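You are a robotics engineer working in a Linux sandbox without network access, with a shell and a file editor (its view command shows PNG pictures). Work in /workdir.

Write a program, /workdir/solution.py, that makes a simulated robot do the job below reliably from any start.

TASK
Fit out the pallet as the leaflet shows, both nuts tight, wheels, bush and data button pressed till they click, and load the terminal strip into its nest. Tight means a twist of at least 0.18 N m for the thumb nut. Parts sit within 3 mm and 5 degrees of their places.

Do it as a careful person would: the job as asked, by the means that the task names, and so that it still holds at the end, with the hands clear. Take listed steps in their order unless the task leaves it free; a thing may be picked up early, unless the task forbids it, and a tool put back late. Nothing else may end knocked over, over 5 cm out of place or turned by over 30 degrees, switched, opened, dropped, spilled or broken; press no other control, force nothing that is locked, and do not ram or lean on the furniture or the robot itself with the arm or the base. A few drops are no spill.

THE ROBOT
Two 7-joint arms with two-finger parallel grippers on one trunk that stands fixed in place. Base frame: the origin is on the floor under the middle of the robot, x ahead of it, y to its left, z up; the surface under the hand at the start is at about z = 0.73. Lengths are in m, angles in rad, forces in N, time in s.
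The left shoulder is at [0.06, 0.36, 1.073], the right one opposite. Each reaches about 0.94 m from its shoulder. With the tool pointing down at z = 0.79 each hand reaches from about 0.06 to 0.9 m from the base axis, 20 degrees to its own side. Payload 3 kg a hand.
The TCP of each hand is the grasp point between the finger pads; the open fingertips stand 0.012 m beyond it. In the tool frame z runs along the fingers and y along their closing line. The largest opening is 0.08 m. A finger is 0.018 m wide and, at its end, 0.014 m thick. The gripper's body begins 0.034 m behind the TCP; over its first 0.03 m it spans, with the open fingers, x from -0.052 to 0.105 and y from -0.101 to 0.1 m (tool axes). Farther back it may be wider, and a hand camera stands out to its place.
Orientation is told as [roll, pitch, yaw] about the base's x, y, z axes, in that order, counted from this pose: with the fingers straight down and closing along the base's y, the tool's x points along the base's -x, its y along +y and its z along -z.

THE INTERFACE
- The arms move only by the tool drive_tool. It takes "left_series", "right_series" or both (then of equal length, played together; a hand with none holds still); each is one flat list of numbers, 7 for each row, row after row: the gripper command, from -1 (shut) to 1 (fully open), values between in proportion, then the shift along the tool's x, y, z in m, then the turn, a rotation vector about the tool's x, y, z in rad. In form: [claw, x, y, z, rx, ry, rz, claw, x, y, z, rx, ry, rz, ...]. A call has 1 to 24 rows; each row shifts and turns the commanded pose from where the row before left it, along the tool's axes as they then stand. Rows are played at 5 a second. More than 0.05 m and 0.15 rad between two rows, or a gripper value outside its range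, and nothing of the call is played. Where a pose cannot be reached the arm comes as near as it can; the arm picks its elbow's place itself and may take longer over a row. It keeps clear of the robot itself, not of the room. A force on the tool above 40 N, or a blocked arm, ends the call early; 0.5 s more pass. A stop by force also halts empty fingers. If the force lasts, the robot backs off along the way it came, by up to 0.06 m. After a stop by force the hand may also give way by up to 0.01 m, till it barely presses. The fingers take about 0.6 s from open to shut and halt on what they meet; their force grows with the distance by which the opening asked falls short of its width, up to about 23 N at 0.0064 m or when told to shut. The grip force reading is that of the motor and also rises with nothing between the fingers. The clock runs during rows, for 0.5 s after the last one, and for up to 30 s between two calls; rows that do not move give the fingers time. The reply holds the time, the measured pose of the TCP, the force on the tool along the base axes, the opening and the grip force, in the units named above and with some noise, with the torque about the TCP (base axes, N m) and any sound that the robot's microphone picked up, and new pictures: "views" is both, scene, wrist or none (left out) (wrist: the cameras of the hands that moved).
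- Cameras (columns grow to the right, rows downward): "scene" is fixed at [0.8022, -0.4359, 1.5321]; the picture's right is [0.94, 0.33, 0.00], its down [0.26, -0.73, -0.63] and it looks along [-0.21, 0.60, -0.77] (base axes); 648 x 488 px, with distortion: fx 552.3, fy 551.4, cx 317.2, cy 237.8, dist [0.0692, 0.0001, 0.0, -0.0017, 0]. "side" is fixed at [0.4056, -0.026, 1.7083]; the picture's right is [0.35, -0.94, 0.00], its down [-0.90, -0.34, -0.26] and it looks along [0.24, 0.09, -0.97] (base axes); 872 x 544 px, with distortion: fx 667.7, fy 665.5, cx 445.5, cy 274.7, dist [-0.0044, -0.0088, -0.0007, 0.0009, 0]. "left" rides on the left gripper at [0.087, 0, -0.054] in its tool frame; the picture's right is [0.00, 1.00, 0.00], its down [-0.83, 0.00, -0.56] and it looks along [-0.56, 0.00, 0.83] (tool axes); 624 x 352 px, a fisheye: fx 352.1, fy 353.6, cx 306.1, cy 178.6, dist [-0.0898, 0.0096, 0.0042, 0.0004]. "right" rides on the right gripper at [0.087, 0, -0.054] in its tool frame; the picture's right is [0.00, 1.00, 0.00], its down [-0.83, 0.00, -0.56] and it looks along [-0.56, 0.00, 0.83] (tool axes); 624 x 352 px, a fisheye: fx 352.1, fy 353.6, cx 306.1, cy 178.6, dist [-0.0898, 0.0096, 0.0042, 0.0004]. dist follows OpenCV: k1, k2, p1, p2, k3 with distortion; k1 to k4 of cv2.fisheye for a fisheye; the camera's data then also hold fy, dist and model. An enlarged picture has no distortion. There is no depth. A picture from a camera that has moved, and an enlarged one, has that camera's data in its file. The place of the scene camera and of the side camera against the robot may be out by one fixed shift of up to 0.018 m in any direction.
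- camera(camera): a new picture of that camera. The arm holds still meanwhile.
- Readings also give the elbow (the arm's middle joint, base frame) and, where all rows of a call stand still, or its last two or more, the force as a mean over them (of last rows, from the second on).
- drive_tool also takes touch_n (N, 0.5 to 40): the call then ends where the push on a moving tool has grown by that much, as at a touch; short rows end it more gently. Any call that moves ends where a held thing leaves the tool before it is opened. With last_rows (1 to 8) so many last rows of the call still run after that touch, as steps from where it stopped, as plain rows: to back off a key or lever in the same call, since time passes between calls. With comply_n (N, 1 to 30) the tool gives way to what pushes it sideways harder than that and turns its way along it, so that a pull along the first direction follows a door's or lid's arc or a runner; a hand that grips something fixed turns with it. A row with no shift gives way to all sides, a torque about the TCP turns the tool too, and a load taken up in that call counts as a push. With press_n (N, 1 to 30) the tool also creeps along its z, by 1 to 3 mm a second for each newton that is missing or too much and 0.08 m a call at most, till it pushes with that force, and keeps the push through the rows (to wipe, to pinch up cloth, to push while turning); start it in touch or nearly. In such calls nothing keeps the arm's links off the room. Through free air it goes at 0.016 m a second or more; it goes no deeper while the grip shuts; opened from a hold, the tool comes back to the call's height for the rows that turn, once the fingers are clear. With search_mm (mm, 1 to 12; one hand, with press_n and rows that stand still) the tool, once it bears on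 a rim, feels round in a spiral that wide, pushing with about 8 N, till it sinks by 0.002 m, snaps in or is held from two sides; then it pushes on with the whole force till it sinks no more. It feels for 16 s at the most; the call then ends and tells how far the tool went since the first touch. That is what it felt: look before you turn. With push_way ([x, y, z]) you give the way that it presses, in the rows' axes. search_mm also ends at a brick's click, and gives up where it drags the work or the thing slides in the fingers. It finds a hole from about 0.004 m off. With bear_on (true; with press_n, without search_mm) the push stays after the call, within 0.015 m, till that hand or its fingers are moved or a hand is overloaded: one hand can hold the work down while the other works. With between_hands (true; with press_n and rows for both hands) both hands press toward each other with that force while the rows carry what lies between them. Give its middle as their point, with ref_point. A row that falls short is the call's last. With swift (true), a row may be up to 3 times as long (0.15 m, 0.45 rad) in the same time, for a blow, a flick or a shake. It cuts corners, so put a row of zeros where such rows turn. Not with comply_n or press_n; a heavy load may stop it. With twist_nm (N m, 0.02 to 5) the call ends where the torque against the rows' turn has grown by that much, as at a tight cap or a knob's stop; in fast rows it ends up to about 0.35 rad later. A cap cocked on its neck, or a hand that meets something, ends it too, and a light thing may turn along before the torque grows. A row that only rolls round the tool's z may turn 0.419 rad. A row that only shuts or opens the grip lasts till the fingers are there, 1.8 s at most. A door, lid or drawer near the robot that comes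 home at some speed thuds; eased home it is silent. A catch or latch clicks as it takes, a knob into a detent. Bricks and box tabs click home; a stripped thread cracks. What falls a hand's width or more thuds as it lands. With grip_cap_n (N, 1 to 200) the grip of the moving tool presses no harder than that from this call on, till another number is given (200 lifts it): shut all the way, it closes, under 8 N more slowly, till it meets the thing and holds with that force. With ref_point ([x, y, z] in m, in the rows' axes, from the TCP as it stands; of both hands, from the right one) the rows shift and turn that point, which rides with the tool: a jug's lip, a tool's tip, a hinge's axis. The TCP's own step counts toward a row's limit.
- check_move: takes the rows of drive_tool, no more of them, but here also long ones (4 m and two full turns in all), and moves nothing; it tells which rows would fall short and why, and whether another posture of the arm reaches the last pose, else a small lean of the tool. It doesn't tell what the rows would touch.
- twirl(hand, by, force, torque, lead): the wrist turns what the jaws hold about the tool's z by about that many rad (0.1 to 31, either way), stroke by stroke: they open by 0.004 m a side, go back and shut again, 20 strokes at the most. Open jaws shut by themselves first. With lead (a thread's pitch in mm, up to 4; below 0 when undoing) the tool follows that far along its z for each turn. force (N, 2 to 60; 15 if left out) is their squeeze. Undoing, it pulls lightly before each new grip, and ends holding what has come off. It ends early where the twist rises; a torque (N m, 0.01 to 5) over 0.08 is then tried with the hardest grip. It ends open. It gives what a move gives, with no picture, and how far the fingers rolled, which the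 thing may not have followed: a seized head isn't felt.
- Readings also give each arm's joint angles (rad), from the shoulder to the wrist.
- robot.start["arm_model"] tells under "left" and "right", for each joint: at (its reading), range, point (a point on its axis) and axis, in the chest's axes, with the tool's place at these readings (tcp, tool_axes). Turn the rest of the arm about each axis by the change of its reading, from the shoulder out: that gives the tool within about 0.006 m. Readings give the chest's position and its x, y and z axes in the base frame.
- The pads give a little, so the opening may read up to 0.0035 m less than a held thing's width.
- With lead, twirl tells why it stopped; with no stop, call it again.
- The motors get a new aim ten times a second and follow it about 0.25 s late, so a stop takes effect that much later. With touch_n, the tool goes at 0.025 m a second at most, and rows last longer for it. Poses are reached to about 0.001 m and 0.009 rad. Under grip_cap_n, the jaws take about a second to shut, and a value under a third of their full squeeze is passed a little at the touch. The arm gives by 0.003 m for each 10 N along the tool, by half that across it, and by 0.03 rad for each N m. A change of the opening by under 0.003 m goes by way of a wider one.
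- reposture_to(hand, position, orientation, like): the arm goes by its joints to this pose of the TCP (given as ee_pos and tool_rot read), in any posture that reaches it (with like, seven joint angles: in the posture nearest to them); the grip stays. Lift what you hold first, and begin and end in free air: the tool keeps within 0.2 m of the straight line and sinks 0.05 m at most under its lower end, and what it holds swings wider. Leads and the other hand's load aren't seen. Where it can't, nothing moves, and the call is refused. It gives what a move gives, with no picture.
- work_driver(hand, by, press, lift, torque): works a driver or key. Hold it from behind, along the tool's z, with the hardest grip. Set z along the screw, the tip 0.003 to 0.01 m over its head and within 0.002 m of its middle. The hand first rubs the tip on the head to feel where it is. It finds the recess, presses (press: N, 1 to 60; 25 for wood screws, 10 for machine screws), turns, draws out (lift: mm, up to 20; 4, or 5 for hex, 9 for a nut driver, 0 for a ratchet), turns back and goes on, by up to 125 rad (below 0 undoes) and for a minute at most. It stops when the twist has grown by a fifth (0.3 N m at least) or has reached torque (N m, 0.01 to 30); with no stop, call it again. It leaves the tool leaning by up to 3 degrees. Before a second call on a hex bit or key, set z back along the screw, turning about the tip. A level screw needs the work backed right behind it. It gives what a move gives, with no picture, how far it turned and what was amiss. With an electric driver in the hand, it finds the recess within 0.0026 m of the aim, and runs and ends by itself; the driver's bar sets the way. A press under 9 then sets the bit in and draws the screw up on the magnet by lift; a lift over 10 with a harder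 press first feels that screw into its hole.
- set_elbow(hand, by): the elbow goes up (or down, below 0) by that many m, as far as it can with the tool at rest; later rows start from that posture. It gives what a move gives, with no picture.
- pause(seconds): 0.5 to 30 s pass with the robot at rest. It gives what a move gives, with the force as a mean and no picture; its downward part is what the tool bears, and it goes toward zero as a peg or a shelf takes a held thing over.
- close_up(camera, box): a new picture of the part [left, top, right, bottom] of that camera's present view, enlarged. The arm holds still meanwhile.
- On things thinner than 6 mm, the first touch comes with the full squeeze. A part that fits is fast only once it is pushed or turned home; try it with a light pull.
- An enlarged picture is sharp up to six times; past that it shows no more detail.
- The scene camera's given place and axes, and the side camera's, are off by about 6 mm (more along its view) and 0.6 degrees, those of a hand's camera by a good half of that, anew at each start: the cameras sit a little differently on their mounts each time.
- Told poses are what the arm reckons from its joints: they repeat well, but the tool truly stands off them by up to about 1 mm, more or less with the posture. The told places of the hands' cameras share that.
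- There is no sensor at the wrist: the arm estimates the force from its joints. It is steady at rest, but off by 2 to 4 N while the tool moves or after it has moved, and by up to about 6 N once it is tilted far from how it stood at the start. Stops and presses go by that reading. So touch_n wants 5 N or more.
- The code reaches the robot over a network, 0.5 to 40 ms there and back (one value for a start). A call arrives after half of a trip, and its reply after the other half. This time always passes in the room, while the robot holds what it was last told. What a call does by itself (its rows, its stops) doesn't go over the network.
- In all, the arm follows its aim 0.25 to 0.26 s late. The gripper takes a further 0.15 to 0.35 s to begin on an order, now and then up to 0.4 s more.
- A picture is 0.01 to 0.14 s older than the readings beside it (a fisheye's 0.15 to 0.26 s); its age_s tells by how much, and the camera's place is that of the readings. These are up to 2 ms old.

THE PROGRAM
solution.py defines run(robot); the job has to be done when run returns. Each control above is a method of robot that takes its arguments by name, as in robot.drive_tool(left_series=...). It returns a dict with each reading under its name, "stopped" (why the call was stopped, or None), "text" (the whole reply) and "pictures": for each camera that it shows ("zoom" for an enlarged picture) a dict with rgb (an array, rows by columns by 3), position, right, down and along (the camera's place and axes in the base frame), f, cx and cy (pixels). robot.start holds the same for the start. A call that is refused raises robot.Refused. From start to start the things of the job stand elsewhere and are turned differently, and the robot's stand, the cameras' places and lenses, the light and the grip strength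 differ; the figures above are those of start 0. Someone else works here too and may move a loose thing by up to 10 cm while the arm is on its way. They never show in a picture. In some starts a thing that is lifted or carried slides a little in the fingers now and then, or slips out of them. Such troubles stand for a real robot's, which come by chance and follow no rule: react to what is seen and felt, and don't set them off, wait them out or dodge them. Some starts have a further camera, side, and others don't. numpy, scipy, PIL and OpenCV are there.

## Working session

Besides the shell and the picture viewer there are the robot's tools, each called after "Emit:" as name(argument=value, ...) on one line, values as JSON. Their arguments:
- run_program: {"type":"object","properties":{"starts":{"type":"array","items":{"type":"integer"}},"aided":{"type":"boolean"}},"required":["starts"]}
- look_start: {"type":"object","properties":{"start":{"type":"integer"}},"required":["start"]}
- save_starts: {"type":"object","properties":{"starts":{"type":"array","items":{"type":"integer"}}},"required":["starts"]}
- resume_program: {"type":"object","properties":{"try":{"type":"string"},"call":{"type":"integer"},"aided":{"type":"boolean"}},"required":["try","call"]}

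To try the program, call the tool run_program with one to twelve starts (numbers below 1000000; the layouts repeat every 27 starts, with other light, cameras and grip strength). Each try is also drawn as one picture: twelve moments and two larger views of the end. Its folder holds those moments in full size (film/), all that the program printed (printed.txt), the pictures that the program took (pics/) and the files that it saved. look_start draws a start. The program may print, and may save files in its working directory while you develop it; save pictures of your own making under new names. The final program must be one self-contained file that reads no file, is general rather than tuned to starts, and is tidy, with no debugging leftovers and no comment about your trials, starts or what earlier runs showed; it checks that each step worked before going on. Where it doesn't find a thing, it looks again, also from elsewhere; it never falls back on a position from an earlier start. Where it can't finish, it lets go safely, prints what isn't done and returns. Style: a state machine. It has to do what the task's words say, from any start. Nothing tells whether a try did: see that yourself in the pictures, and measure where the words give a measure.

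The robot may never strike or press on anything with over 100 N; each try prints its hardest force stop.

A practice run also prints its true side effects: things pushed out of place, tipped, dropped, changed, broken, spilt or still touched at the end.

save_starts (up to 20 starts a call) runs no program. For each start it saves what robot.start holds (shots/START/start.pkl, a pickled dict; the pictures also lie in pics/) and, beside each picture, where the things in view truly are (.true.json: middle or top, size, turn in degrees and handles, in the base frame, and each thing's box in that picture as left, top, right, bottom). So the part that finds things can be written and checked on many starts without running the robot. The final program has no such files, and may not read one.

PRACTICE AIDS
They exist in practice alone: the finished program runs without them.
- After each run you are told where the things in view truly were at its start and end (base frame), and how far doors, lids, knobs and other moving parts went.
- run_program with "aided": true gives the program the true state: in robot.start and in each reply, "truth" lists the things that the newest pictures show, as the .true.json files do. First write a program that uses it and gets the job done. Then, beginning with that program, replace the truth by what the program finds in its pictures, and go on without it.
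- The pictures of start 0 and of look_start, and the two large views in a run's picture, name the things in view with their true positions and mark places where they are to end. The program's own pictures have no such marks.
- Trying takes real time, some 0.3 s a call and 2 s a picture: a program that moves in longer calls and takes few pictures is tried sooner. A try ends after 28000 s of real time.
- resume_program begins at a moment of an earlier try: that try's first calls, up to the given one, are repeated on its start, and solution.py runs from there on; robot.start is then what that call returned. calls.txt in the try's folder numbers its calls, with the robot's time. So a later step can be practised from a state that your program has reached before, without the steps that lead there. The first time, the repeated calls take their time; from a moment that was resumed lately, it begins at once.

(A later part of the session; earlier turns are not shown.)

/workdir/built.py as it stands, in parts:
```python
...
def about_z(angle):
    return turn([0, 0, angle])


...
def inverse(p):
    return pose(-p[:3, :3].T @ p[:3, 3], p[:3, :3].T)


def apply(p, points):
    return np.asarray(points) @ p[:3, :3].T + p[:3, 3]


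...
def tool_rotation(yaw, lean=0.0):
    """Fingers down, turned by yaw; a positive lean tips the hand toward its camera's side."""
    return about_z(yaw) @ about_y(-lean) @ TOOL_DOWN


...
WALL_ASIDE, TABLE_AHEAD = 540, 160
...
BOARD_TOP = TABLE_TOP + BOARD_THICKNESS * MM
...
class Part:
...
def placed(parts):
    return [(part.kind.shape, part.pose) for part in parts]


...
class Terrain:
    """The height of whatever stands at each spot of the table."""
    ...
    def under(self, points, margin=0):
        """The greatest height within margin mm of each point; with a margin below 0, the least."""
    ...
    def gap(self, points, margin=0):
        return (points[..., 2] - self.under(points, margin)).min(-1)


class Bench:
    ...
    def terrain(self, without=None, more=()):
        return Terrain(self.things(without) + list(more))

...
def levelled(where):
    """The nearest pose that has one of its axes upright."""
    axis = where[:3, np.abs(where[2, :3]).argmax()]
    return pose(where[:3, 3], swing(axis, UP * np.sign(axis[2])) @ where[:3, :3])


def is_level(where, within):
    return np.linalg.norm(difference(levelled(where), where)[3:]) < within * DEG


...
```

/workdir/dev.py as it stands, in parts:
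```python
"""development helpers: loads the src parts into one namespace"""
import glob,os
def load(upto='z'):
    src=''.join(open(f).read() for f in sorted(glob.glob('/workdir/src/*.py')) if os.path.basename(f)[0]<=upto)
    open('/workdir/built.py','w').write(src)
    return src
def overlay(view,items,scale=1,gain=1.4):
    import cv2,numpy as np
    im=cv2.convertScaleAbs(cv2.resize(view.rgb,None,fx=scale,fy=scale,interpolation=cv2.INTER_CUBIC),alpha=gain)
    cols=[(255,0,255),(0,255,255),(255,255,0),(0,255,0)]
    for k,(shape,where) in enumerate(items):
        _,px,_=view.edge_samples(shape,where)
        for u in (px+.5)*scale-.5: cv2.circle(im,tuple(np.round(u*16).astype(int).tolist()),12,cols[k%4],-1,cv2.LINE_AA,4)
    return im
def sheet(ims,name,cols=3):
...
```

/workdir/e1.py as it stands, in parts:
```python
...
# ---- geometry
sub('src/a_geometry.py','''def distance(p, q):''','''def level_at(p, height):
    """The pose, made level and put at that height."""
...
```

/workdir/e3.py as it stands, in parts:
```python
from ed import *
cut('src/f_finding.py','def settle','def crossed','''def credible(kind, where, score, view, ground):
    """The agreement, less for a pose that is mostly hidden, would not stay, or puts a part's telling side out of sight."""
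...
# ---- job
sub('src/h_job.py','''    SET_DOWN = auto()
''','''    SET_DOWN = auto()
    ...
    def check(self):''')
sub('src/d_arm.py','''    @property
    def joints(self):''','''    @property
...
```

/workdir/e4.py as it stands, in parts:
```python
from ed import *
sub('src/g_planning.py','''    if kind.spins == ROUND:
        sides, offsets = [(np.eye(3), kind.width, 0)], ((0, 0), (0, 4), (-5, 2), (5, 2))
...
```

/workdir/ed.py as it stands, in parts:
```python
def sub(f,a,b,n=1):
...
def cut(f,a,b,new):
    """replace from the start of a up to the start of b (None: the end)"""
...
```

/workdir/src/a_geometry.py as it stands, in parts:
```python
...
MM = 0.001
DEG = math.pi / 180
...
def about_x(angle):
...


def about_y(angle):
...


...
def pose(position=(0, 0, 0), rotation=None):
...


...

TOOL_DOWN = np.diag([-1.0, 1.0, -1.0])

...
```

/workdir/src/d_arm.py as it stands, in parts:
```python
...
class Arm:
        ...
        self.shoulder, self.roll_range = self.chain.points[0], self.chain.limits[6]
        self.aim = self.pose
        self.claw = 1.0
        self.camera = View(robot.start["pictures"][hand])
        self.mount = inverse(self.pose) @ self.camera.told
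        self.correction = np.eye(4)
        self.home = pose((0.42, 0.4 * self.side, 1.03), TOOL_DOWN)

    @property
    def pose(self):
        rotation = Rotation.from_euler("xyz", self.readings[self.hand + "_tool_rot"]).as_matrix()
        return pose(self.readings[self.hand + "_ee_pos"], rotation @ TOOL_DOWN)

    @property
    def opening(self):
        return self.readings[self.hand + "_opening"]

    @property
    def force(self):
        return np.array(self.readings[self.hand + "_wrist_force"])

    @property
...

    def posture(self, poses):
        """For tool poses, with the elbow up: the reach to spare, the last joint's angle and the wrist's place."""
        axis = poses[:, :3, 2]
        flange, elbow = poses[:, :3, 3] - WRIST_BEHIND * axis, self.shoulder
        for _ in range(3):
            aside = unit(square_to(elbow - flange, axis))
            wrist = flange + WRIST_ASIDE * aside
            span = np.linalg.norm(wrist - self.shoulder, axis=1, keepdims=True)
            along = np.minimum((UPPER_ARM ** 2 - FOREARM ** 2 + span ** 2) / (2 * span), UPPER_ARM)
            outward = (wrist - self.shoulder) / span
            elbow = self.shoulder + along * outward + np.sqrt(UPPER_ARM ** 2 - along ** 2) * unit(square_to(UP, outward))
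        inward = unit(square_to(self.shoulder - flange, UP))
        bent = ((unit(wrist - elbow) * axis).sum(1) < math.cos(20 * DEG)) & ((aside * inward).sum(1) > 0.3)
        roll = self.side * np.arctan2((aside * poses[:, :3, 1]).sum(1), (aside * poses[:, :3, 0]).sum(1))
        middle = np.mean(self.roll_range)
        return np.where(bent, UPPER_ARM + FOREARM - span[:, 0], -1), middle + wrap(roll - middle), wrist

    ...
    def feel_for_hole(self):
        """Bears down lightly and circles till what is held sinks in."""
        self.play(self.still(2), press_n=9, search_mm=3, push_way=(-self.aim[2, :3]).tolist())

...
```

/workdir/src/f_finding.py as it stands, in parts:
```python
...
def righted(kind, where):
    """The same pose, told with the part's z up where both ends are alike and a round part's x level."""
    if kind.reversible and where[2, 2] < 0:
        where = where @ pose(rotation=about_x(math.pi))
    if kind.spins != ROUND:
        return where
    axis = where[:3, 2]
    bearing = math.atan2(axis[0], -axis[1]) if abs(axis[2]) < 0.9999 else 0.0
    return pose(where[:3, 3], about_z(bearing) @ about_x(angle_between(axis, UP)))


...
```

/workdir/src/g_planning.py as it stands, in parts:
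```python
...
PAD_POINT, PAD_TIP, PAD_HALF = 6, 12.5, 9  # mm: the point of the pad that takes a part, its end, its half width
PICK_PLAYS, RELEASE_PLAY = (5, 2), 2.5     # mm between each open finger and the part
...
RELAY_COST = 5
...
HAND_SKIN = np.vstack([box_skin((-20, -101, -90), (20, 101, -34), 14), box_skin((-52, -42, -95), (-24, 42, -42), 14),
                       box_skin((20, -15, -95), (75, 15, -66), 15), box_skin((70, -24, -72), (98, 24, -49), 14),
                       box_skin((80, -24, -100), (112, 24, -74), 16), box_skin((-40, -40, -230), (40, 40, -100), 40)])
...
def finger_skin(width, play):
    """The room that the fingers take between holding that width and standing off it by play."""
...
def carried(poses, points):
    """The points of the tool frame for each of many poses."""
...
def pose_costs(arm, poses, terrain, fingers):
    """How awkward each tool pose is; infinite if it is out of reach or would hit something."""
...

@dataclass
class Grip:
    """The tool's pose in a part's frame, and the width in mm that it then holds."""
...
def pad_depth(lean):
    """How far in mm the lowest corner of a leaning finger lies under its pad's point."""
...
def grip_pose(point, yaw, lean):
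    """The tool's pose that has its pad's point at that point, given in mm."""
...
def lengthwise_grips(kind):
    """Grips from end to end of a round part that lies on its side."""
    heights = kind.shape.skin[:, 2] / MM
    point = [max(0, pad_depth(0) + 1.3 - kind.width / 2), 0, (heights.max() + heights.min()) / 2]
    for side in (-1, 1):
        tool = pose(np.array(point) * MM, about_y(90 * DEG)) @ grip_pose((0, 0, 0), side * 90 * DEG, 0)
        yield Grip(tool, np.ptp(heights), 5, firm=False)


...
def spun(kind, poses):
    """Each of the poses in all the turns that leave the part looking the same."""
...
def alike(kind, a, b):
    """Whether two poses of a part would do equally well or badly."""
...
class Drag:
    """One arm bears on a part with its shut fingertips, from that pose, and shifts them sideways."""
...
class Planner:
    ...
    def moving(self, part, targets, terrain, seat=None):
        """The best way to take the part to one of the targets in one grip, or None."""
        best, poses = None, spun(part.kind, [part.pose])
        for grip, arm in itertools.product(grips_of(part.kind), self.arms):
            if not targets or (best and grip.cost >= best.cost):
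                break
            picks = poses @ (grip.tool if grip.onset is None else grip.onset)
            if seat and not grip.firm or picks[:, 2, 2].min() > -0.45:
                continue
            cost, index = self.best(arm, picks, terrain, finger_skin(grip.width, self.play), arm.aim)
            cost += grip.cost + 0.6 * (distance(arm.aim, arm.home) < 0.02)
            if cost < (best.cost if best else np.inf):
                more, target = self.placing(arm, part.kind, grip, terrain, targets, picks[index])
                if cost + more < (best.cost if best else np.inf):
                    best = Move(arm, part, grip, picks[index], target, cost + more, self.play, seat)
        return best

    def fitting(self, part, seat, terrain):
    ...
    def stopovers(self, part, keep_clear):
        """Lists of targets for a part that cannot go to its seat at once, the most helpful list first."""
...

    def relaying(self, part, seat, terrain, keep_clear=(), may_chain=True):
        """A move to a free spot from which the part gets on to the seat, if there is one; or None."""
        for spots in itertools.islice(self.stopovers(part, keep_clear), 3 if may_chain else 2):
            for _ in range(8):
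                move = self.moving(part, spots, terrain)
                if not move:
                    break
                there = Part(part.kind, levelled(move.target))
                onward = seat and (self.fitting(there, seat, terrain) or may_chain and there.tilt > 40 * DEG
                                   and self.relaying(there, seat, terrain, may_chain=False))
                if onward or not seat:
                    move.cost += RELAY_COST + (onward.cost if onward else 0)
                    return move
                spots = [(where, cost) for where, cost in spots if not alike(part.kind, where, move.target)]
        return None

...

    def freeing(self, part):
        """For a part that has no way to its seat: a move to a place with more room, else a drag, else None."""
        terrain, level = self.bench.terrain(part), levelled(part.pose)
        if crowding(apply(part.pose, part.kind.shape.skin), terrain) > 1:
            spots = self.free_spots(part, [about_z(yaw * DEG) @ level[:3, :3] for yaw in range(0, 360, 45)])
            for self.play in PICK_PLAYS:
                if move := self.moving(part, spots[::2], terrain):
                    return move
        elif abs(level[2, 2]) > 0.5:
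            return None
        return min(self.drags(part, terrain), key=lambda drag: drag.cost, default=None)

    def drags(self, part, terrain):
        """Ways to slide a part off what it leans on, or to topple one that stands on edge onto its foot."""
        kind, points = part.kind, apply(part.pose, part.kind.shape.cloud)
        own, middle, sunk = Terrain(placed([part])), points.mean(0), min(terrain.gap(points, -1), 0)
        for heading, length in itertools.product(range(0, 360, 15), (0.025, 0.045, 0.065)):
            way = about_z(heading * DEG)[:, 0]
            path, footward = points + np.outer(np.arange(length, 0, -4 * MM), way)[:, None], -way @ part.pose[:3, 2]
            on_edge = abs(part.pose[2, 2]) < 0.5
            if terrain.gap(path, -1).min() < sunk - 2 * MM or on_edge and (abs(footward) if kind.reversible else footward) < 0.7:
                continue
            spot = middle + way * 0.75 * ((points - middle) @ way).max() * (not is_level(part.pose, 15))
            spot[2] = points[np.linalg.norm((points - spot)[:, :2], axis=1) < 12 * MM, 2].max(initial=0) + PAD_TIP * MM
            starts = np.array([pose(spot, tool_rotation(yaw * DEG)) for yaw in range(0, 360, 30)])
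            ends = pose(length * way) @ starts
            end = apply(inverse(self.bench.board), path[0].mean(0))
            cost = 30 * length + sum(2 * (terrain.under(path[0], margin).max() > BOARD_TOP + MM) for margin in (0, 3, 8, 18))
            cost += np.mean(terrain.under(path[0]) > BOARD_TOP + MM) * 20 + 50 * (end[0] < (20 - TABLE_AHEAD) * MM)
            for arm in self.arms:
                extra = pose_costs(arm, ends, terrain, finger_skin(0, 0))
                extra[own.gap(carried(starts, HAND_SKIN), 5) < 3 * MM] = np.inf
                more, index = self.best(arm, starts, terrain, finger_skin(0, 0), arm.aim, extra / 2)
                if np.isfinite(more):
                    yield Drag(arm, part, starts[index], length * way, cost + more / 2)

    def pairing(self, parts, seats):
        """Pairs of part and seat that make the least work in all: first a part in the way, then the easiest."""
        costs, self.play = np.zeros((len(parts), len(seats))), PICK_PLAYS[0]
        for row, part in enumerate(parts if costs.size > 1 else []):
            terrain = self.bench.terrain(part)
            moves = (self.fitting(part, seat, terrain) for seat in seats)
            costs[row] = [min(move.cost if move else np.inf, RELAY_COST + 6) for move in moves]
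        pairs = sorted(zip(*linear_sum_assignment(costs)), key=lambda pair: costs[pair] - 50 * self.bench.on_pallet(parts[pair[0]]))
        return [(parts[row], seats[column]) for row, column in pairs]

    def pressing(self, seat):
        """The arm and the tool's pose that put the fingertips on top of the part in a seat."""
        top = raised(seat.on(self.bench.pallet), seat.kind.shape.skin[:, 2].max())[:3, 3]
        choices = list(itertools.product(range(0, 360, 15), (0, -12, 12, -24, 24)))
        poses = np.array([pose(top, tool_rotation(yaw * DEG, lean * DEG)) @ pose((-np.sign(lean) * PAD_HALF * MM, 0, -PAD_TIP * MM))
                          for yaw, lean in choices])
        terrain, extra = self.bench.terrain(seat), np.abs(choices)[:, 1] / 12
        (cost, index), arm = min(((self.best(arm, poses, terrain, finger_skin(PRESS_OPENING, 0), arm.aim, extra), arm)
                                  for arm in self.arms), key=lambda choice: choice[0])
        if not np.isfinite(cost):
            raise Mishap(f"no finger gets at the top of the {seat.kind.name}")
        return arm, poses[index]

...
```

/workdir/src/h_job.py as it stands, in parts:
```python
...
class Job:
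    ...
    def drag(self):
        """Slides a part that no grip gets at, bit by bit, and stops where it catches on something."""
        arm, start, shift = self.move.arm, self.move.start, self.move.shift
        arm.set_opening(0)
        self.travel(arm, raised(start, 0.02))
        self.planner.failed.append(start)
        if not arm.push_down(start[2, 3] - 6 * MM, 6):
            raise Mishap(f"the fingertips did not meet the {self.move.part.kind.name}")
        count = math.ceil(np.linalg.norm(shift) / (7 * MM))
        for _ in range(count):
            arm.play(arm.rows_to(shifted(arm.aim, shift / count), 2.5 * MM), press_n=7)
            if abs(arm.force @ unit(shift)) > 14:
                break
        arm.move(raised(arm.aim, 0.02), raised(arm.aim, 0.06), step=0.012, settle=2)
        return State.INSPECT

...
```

```bash
cd /workdir && cat > e5.py <<'E'
from ed import *
sub('src/g_planning.py','''        best, poses = None, spun(part.kind, [part.pose])
''','''        ends = [part.pose, part.pose @ END_OVER_END][:1 + part.kind.reversible]
        best, poses = None, spun(part.kind, ends)
''')
sub('src/a_geometry.py','TOOL_DOWN = np','END_OVER_END = np.diag([1.0, -1.0, -1.0, 1.0])\nTOOL_DOWN = np')
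sub('src/h_job.py','where = where @ pose(rotation=about_x(math.pi))','where = where @ END_OVER_END')
sub('src/f_finding.py','where = where @ pose(rotation=about_x(math.pi))','where = where @ END_OVER_END')
sub('src/g_planning.py','''    point = [max(0, pad_depth(0) + 1.3 - kind.width / 2), 0, (heights.max() + heights.min()) / 2]
    for side in (-1, 1):
        tool = pose(np.array(point) * MM, about_y(90 * DEG)) @ grip_pose((0, 0, 0), side * 90 * DEG, 0)
        yield Grip(tool, np.ptp(heights), 5, firm=False)
''','''    least = max(0, pad_depth(0) + 1.3 - kind.width / 2)
    for side, rise, lean in itertools.product((-1, 1), {least, max(least, 4)}, (0,) if least else (0, -30, 30)):
        point = np.array([rise, 0, (heights.max() + heights.min()) / 2])
        tool = pose(point * MM, about_y(90 * DEG)) @ grip_pose((0, 0, 0), side * 90 * DEG, lean * DEG)
        yield Grip(tool, np.ptp(heights), 5 + (rise - least) / 2, firm=False)
''')
sub('src/g_planning.py','''    for side, rise, lean in itertools.product((-1, 1), {least, max(least, 4)}, (0,) if least else (0, -30, 30)):''','''    for side, rise in itertools.product((-1, 1), {least, max(least, 4)}):''')
sub('src/g_planning.py','side * 90 * DEG, lean * DEG)\n        yield Grip(tool, np.ptp','side * 90 * DEG, 0)\n        yield Grip(tool, np.ptp')
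sub('src/g_planning.py','''            on_edge = abs(part.pose[2, 2]) < 0.5
            if terrain.gap(path, -1).min() < sunk - 2 * MM or on_edge and (abs(footward) if kind.reversible else footward) < 0.7:
                continue
''','''            overturns = abs(part.pose[2, 2]) < 0.5 and not kind.reversible and footward < 0.7
            if terrain.gap(path, -1).min() < sunk - 2 * MM or overturns and kind.large:
                continue
''')
sub('src/g_planning.py','''            cost = 30 * length + sum(''','''            cost = 30 * length + 5 * overturns + sum(''')
E
python e5.py; export OMP_NUM_THREADS=1 OPENBLAS_NUM_THREADS=1; time timeout 570 python t21.py 0 500 | grep -v "DRAG"
```

```text
13 L24 flag at [ 77. -64.   0.] t0: 1s FAIL
74 L5 flag at [73. 83.  0.] t0: 1s FAIL
146 L23 bush at [  60. -102.   -7.] t76: 2s FAIL
152 L18 nest at [  31. -114.   17.] t49: 1s FAIL
184 L9 dowel at [  79. -130.  -13.] t90: 1s FAIL
203 L8 bush at [ 56. -94.  -7.] t79: 2s FAIL
204 L20 wheel at [74. 79. -4.] t90: 1s FAIL
215 L23 flag at [49.  7. 14.] t90: 1s FAIL
249 L19  strip at [-44. -45.  33.] t64: 12s L->t90 c48.9 w16 lean 51/45 | L->t90 c38.7 w30 lean 35/35 | L->t90 c38.7 w30 lean 35/35 | L->t90 c38.7 w30 lean 35/35 | L->t90 c38.7 w30 lean 35/35 | L->t90
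257 L20 button at [ 54. 105.  -5.] t99: 2s FAIL
262 L20 bush at [59. 96. -8.] t88: 2s FAIL
299 L21 button at [  80. -146.   -5.] t90: 2s FAIL
301 L6 wheel at [ 29. -96. -11.] t2: 1s FAIL
343 L0 bush at [-110.  -58.  -12.] t180: 6s FAIL
347 L18 mb nut at [49. 39. 13.] t90: 2s FAIL
360 L23  strip at [ 1. -2. 34.] t82: 6s R->t90 c47.1 w16 lean 26/60 | R->t90 c41.5 w30 lean 60/60 | R->t90 c41.5 w30 lean 60/60 | R->t90 c41.5 w30 lean 60/60 | R->t90 c41.5 w30 lean 60/60 | R->t90 c41
395 L12 dowel at [  4. -18.   4.] t88: 11s R->t90 c48.1 w36 lean 2/0 | R->t90 c46.0 w36 lean 0/0 | R->t90 c46.0 w36 lean 0/0 | R->t90 c46.0 w36 lean 0/0 | R->t90 c46.0 w36 lean 0/0 | R->t90 c46.0 w36 
405 L9 flag at [-97. -90. -15.] t90: 5s L->t90 c66.0 w26 lean 10/10 | L->t90 c65.7 w26 lean 10/10 | L->t90 c65.7 w26 lean 10/10 | L->t90 c65.7 w26 lean 10/10 | L->t90 c65.7 w26 lean 10/10 | L->t90 c65
452 L16  strip at [-116. -132.   -9.] t180: 12s L->t90 c43.2 w30 lean 30/60 | L->t90 c42.7 w30 lean 60/60 | L->t90 c42.7 w30 lean 60/60 | L->t90 c42.7 w30 lean 60/60 | L->t90 c42.7 w30 lean 60/60 | L-
484 L25 dowel at [  43. -149.  -13.] t90: 1s FAIL
491 L9 button at [ 51. -23.  12.] t89: 2s FAIL
496 L4  strip at [-114.  -66.  -12.] t90: 10s R->t90 c47.4 w16 lean 30/60 | R->t90 c39.9 w30 lean 55/55 | R->t90 c39.9 w30 lean 55/55 | R->t90 c39.9 w30 lean 55/55 | R->t90 c39.9 w30 lean 55/55 | R->t
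real	3m25.882s
user	6m26.460s
sys	0m11.141s
```

```bash
cd /workdir && cat > e6.py <<'E'
from ed import *
cut('src/g_planning.py','    def relaying','    def freeing','''    def relaying(self, part, seat, terrain, keep_clear=(), twice=False):
        """A move to a free spot from which the part gets on to the seat, if there is one, at once or by another; or None."""
        for spots in self.stopovers(part, keep_clear):
            for _ in range(8):
                move = self.moving(part, spots, terrain)
                if not move:
                    break
                there = Part(part.kind, levelled(move.target))
                onward = seat and (self.relaying if twice else self.fitting)(there, seat, terrain)
                if onward or not seat:
                    move.cost += RELAY_COST + (onward.cost if onward else 0)
                    return move
                spots = [(where, cost) for where, cost in spots if not alike(part.kind, where, move.target)]
        return None

    def fetching(self, part, seat, keep_clear=()):
        """The first move of the best way to get the part into the seat or, with no seat, out of the way."""
        terrain = self.bench.terrain(part)
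        for twice, self.play in itertools.product((False, True), PICK_PLAYS):
            moves = [seat and self.fitting(part, seat, terrain)]
            if not moves[0] or moves[0].cost > RELAY_COST + 3:
                moves.append(self.relaying(part, seat, terrain, keep_clear, twice))
            if any(moves):
                return min(filter(None, moves), key=lambda move: move.cost)
        return None

''')
sub('src/g_planning.py','''@dataclass
class Grip:''','''def touching(point):
    """Tool poses that put the fingertips on a point from above, and a cost for each."""
    yaws, leans = np.array(list(itertools.product(range(0, 360, 15), (0, -12, 12, -24, 24)))).T
    tips = [pose((-np.sign(lean) * PAD_HALF * MM, 0, -PAD_TIP * MM)) for lean in leans]
    return np.array([pose(point, tool_rotation(yaw * DEG, lean * DEG)) for yaw, lean in zip(yaws, leans)]) @ tips, np.abs(leans) / 12


@dataclass
class Grip:''')
cut('src/g_planning.py','''        choices = list(itertools.product(range(0, 360, 15), (0, -12''','''        (cost, index), arm =''','''        terrain, (poses, extra) = self.bench.terrain(seat), touching(top)
''')
cut('src/g_planning.py','    def drags','    def pairing','''    def drags(self, part, terrain):
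        """Ways to slide a part off what it leans on, or to topple one that stands on edge onto its foot."""
        kind, points = part.kind, apply(part.pose, part.kind.shape.cloud)
        own, middle, sunk = Terrain(placed([part])), points.mean(0), min(terrain.gap(points, -1), 0)
        for heading, length in itertools.product(range(0, 360, 15), (0.025, 0.045, 0.065)):
            way = about_z(heading * DEG)[:, 0]
            path = points + np.outer(np.arange(length, 0, -4 * MM), way)[:, None]
            overturns = abs(part.pose[2, 2]) < 0.5 and not kind.reversible and way @ part.pose[:3, 2] > -0.7
            off_table = apply(inverse(self.bench.board), path[0].mean(0))[0] < (20 - TABLE_AHEAD) * MM
            if terrain.gap(path, -1).min() < sunk - 2 * MM or off_table or overturns and kind.large:
                continue
            covered = [terrain.under(path[0], margin) > BOARD_TOP + MM for margin in (0, 3, 8, 18)]
            cost = 30 * length + 5 * overturns + 20 * covered[0].mean() + 2 * np.any(covered, 1).sum()
            spot = middle + way * 0.6 * ((points - middle) @ way).max() * (not is_level(part.pose, 15))
            spot[2] = points[np.linalg.norm((points - spot)[:, :2], axis=1) < 10 * MM, 2].max(initial=0)
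            starts, extra = touching(spot)
            extra[own.gap(carried(starts, HAND_SKIN), 5) < 3 * MM] = np.inf
            for arm in self.arms:
                at_end = pose_costs(arm, pose(length * way) @ starts, terrain, finger_skin(0, 0))
                more, index = self.best(arm, starts, terrain, finger_skin(0, 0), arm.aim, 3 * extra + at_end)
                if np.isfinite(more):
                    yield Drag(arm, part, starts[index], length * way, cost + more / 3)

''')
sub('src/h_job.py','2.5 * MM), press_n=7)','2.5 * MM), press_n=7, push_way=arm.downward)')
sub('src/d_arm.py','push_way=(-self.aim[2, :3]).tolist())','push_way=self.downward)')
sub('src/d_arm.py','''    def posture(self''','''    @property
    def downward(self):
        """The way down, in the tool's axes."""
        return (-self.aim[2, :3]).tolist()

    def posture(self''')
E
python e6.py; export OMP_NUM_THREADS=1 OPENBLAS_NUM_THREADS=1; python t20.py; time timeout 550 python t21.py 0 500 | grep -v "DRAG [lr]"
```

```text
17 nest [666.2  11.1 765.3] tilt 48 yaw 0 rests True 3s DRAG left [635.3  28.9 764.7] tilt 180 yaw 165 by [-39.   22.5   0. ] c1.4
38 nest [747.6  43.9 793.6] tilt 3 yaw 0 rests True 0s L->seat c2.0 w56 lean 3/0
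47 nest [759.2   9.8 782.4] tilt 13 yaw -1 rests True 0s L->seat c3.9 w56 lean 13/0
26 thumb nut [637.8 102.9 746.2] tilt 180 yaw 0 rests True 5s R->[592.3 131.3 752.7] tilt 90 yaw -90 c35.0 w26 lean 35/55 | L->[635.1  -8.4 751.9] tilt 22 yaw 180 c18.5 w26 lean 30/38 | L->seat c0.8 w26 lean 0/0
50 data button [ 643.6 -257.4  742. ] tilt 90 yaw -102 rests True 0s L->[695.1 234.3 754.1] tilt 0 yaw 180 c19.8 w24 lean 50/40 | L->seat c3.8 w24 lean 20/20
14 data button [730.   -3.  773.2] tilt 180 yaw 0 rests True 5s R->[ 615.5 -243.2  752. ] tilt 90 yaw 180 c30.2 w24 lean 40/50 | R->seat c9.0 w24 lean 55/35
27 terminal strip [746. -45. 797.] tilt 0 yaw -39 rests True 0s R->seat c1.8 w30 lean 0/0
[(('bush', 'DRAG'), 6), (('bush', 'ok'), 42), (('button', 'DRAG'), 8), (('button', 'ok'), 31), (('dowel', 'DRAG'), 2), (('dowel', 'FAIL'), 1), (('dowel', 'ok'), 62), (('flag', 'DRAG'), 5), (('flag', 'ok'), 35), (('mb', 'DRAG'), 5), (('mb', 'ok'), 68), (('nest', 'DRAG'), 25), (('nest', 'ok'), 5), (('strip', 'DRAG'), 7), (('strip', 'ok'), 41), (('wheel', 'DRAG'), 8), (('wheel', 'ok'), 149)]
5 L18 bush at [-119.  -35.   -8.] t93: 45s L->t90 c45.2 w20 lean 3/0 | L->t90 c27.9 w20 lean 0/0 | R->seat c10.1 w18 lean 55/35
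184 L9 dowel at [  79. -130.  -13.] t90: 2s FAIL
256 L11 button at [-99. -46. -11.] t179: 18s L->t90 c37.2 w24 lean 35/55 | R->t8 c18.7 w24 lean 40/42 | L->seat c2.6 w24 lean 10/10
302 L21 button at [-90. -76. -11.] t180: 25s R->t90 c44.7 w24 lean 40/50 | R->t8 c24.0 w24 lean 30/52 | L->seat c2.0 w24 lean 10/10
343 L0 bush at [-110.  -58.  -12.] t180: 21s L->t90 c47.6 w18 lean 35/55 | L->t90 c28.5 w20 lean 0/0 | L->seat c11.6 w18 lean 50/40
415 L9 bush at [-121. -139.  -12.] t178: 20s R->t90 c40.4 w18 lean 33/55 | R->t0 c20.8 w18 lean 45/45 | L->seat c3.5 w18 lean 20/20
real	4m39.570s
user	8m59.479s
sys	0m11.372s
```

```bash
cd /workdir && wc -l src/*.py && cat mk.py && cat drop.py && cat mock.py
```

```text
   111 src/a_geometry.py
   258 src/b_shapes.py
   206 src/c_vision.py
   278 src/d_arm.py
   180 src/e_bench.py
   274 src/f_finding.py
   405 src/g_planning.py
   592 src/h_job.py
  2304 total
"""builds solution.py: mk.py [final]"""
import dev,sys
src=dev.load('z')
if 'final' not in sys.argv: src+=open('/workdir/tail.py').read()
if 'drop' in sys.argv: src+=open('/workdir/drop.py').read()
compile(src,'solution.py','exec'); open('/workdir/solution.py','w').write(src)


# ---- practice only: lets parts go on the way, to exercise the recovery
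_rng = np.random.default_rng(); _carry = Job.carry; _grasp = Job.grasp; _recover = Job.recover; _D = dict(fresh=False, n=0, row=0, done=-1, kinds=[])
_P = {'dowel': .22, 'nest': .5, 'thumb nut': .22, 'wheel': .1, 'data button': .35, 'bush': .35, 'flag': .4, 'terminal strip': .5}
def _g(self):
    r = _grasp(self); _D['fresh'] = True; return r
def _c(self):
    fresh, _D['fresh'] = _D['fresh'], False
    m = self.move; arm, kind = m.arm, m.part.kind
    if fresh and kind.name not in _D['kinds'] and _rng.random() < _P[kind.name]:
        _D['kinds'].append(kind.name); _D['row'] = -1
        for o in self.arms:
            if o is not arm: self.park(o)
        way = route(arm, raised(m.target, (kind.travel + 12) * MM) @ inverse(self.held), self.bench.terrain(), apply(self.held, kind.shape.skin))
        k = min(len(way), 1 + int(_rng.random() * (len(way) + 1)))
        arm.follow(way[:k], self.bench.wall); at = arm.pose @ self.held
        arm.set_opening(arm.opening + .009)
        try: arm.play(arm.still(2) + ([] if k == len(way) or _rng.random() < .5 else arm.rows_to(way[k], .02)) + arm.still(3))
        except Mishap: pass
        self.held = None
        L(f"[{_S['calls']} p{_S['pics']}] 0s DROP\n  MISHAP DROPPED {kind.name} {k}/{len(way)} at {P(at)}")
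        raise Mishap('dropped on purpose')
    return _carry(self)
def _r(self):
    done = sum(s.done for s in self.bench.seats)
    _D['row'] = _D['row'] + 1 if done == _D['done'] else min(_D['row'], 0) + 1; _D['done'] = done
    if _D['row'] > 3: return State.GIVE_UP
    return _recover(self)
Job.carry, Job.grasp, Job.recover = _c, _g, _r
"""a crude stand-in for the robot, with perception replaced by the truth: tests the flow of the state machine"""
import sys,pickle,time
exec(open('t11.py').read().split("if __name__")[0].replace("dev.load('g')","dev.load('z')"))
import random
class Refused(Exception): pass
class Mock:
    Refused=Refused
    def __init__(s,n,trouble=0):
        s.start=pickle.load(open(f'shots/{n}/start.pkl','rb')); s.arms,s.world,_,_=setup(n); s.t=0; s.n=0; s.trouble=trouble; s.rng=random.Random(n)
        s.pose={a.hand:a.pose for a in s.arms}; s.open={h:.08 for h in HANDS}; s.turned=0; s.job=None; s.minspare=1; s.held={}; s.q={a.hand:np.array(s.start[a.hand+'_joint angles']) for a in s.arms}; s.ey=0; s.rep=0; s.swiv=0; s.last=None; s.lim=9
    def reply(s,stopped=None,text=''):
        r={'stopped':stopped,'text':text,'time_s':s.t}
        for h in HANDS:
            r[h+'_ee_pos']=s.pose[h][:3,3].tolist(); r[h+'_tool_rot']=Rotation.from_matrix(s.pose[h][:3,:3]@TOOL_DOWN).as_euler('xyz').tolist(); r[h+'_opening']=s.open[h]; r[h+'_joint angles']=s.q[h].tolist()
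        return r
    def reposture_to(s,hand,position,orientation,like):
        s.q[hand]=np.array(like); s.rep+=1; s.swiv+=s.last!='rep'; s.last='rep'; s.t+=1; return s.reply()
    def drive_tool(s,**kw):
        s.last='drive'; s.n+=1; stopped=None; text=''; state=s.job.now
        for a in s.arms:
            h=a.hand
            if h+'_series' not in kw: continue
            rows=np.array(kw[h+'_series']).reshape(-1,7); assert 1<=len(rows)<=24; s.t+=.5+.2*len(rows)
            for r in rows:
                assert np.linalg.norm(r[1:4])<=.05 and (np.linalg.norm(r[4:])<=.15 or (abs(r[6])<=.419 and r[4]==r[5]==0)),(state,r)
                s.pose[h]=s.pose[h]@pose(r[1:4],turn(r[4:])); sp,roll,_=a.posture(s.pose[h][None])
                if np.abs(r[1:]).max()>0:
                    s.q[h]=a.chain.toward(s.q[h],s.pose[h]); s.ey=max(s.ey,a.chain.at(s.q[h])[2][1,1]); lim=np.minimum(s.q[h]-a.chain.limits[:,0],a.chain.limits[:,1]-s.q[h]); s.lim=min(s.lim,lim.min())
                    if lim.min()<.08: print('   limit',state,h,lim.argmin(),s.q[h].round(2))
                if sp[0]<.004 or not a.roll_range[0]+.1<roll[0]<a.roll_range[1]-.1: print('   reach',state,h,s.pose[h][:3,3]*1e3,sp*1e3,roll/DEG)
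                w=(r[0]+1)*.04
                if w<.001 and s.open[h]>w:
                    if state=='grasp' and h not in s.held:
                        m=s.job.move; s.open[h]=m.grip.width*MM-.001; p=min(s.world.loose,key=lambda p:distance(p.pose,m.part.pose)); s.held[h]=(p,inverse(m.grip.tool)); s.world.loose.remove(p)
                    elif state=='tighten': s.open[h]=.025
                    elif state=='pull_pallet': s.open[h]=.0078
                elif w>.001:
                    s.open[h]=w
                    if h in s.held:
                        p,rel=s.held.pop(h); p.pose=righted(p.kind,levelled(s.pose[h]@rel))
                        if state!='insert': s.world.loose.append(p)
            if 'touch_n' in kw and state in('insert','set_down'):
                m=s.job.move; z=(m.target@inverse(s.job.held))[2,3]
                if s.rng.random()<s.trouble and state=='insert': z+=m.part.kind.travel*MM
                elif m.part.kind.clicks and s.rng.random()>s.trouble: text='heard: snap'
                s.pose[h][2,3]=z; stopped='as much as was asked'
            if state=='tighten' and len(rows)==1 and rows[0][6]: s.open[h]=.0247+.0004*(s.n//3%2)
            if state=='press' and 'touch_n' in kw and s.rng.random()<.5: text='heard: snap'
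            if h in s.held and state=='carry' and s.rng.random()<s.trouble:
                s.world.loose.append(s.held.pop(h)[0]); s.open[h]=0; stopped='a held thing left'
        return s.reply(stopped,text)
class FakeView:
    screens=[]
def test(n,trouble):
    m=Mock(n,trouble); w=m.world; g=globals(); R=m.rng
    Arm.overview=lambda s:FakeView(); Arm.close_up=lambda s,*a:FakeView()
    g.update(find_board=lambda v:w.board,find_pallet=lambda v,b:m.job.bench.pallet if m.job.bench.pallet is not None else w.pallet,find_leaflet=lambda v,b:w.leaflet,fit=lambda sh,st,*a,**k:(st,1),calibrate=lambda v,s,p:(np.eye(4),p),agreement=lambda *a:1,
      search_holders=lambda *a:None,search_table=lambda a,b,*r,**k:[b.enter(Part(p.kind,p.pose.copy())) for p in w.loose],look_again=lambda a,b,p:Part(p.kind,p.pose,float(R.random()>trouble/2)),measure_pallet=lambda *a:FakeView(),
      measure_held=lambda a,k,h:h if R.random()>trouble/2 else None,measure_seated=lambda v,b,s:Part(s.kind,s.on(b.pallet)),fell_into=lambda *a:False)
    job=m.job=Job(m)
    for st in State:
        if st is not State.END:
            def mk(name,f):
                def h(): job.now=name; return f()
                return h
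            setattr(job,st.name.lower(),mk(st.name.lower(),getattr(job,st.name.lower())))
    t0=time.time(); job.run(); print(n,f'sim {m.t:.0f}s calls {m.n} swivels {m.swiv}/{m.rep} elbow gap {(w.board[1,3]+.54-.12-m.ey)*1e3:.0f} lim {m.lim:.2f} cpu {time.time()-t0:.0f}s',flush=True)
if __name__=='__main__':
    for n in [int(a) for a in sys.argv[2:]] or range(27): test(n,float(sys.argv[1]))
```

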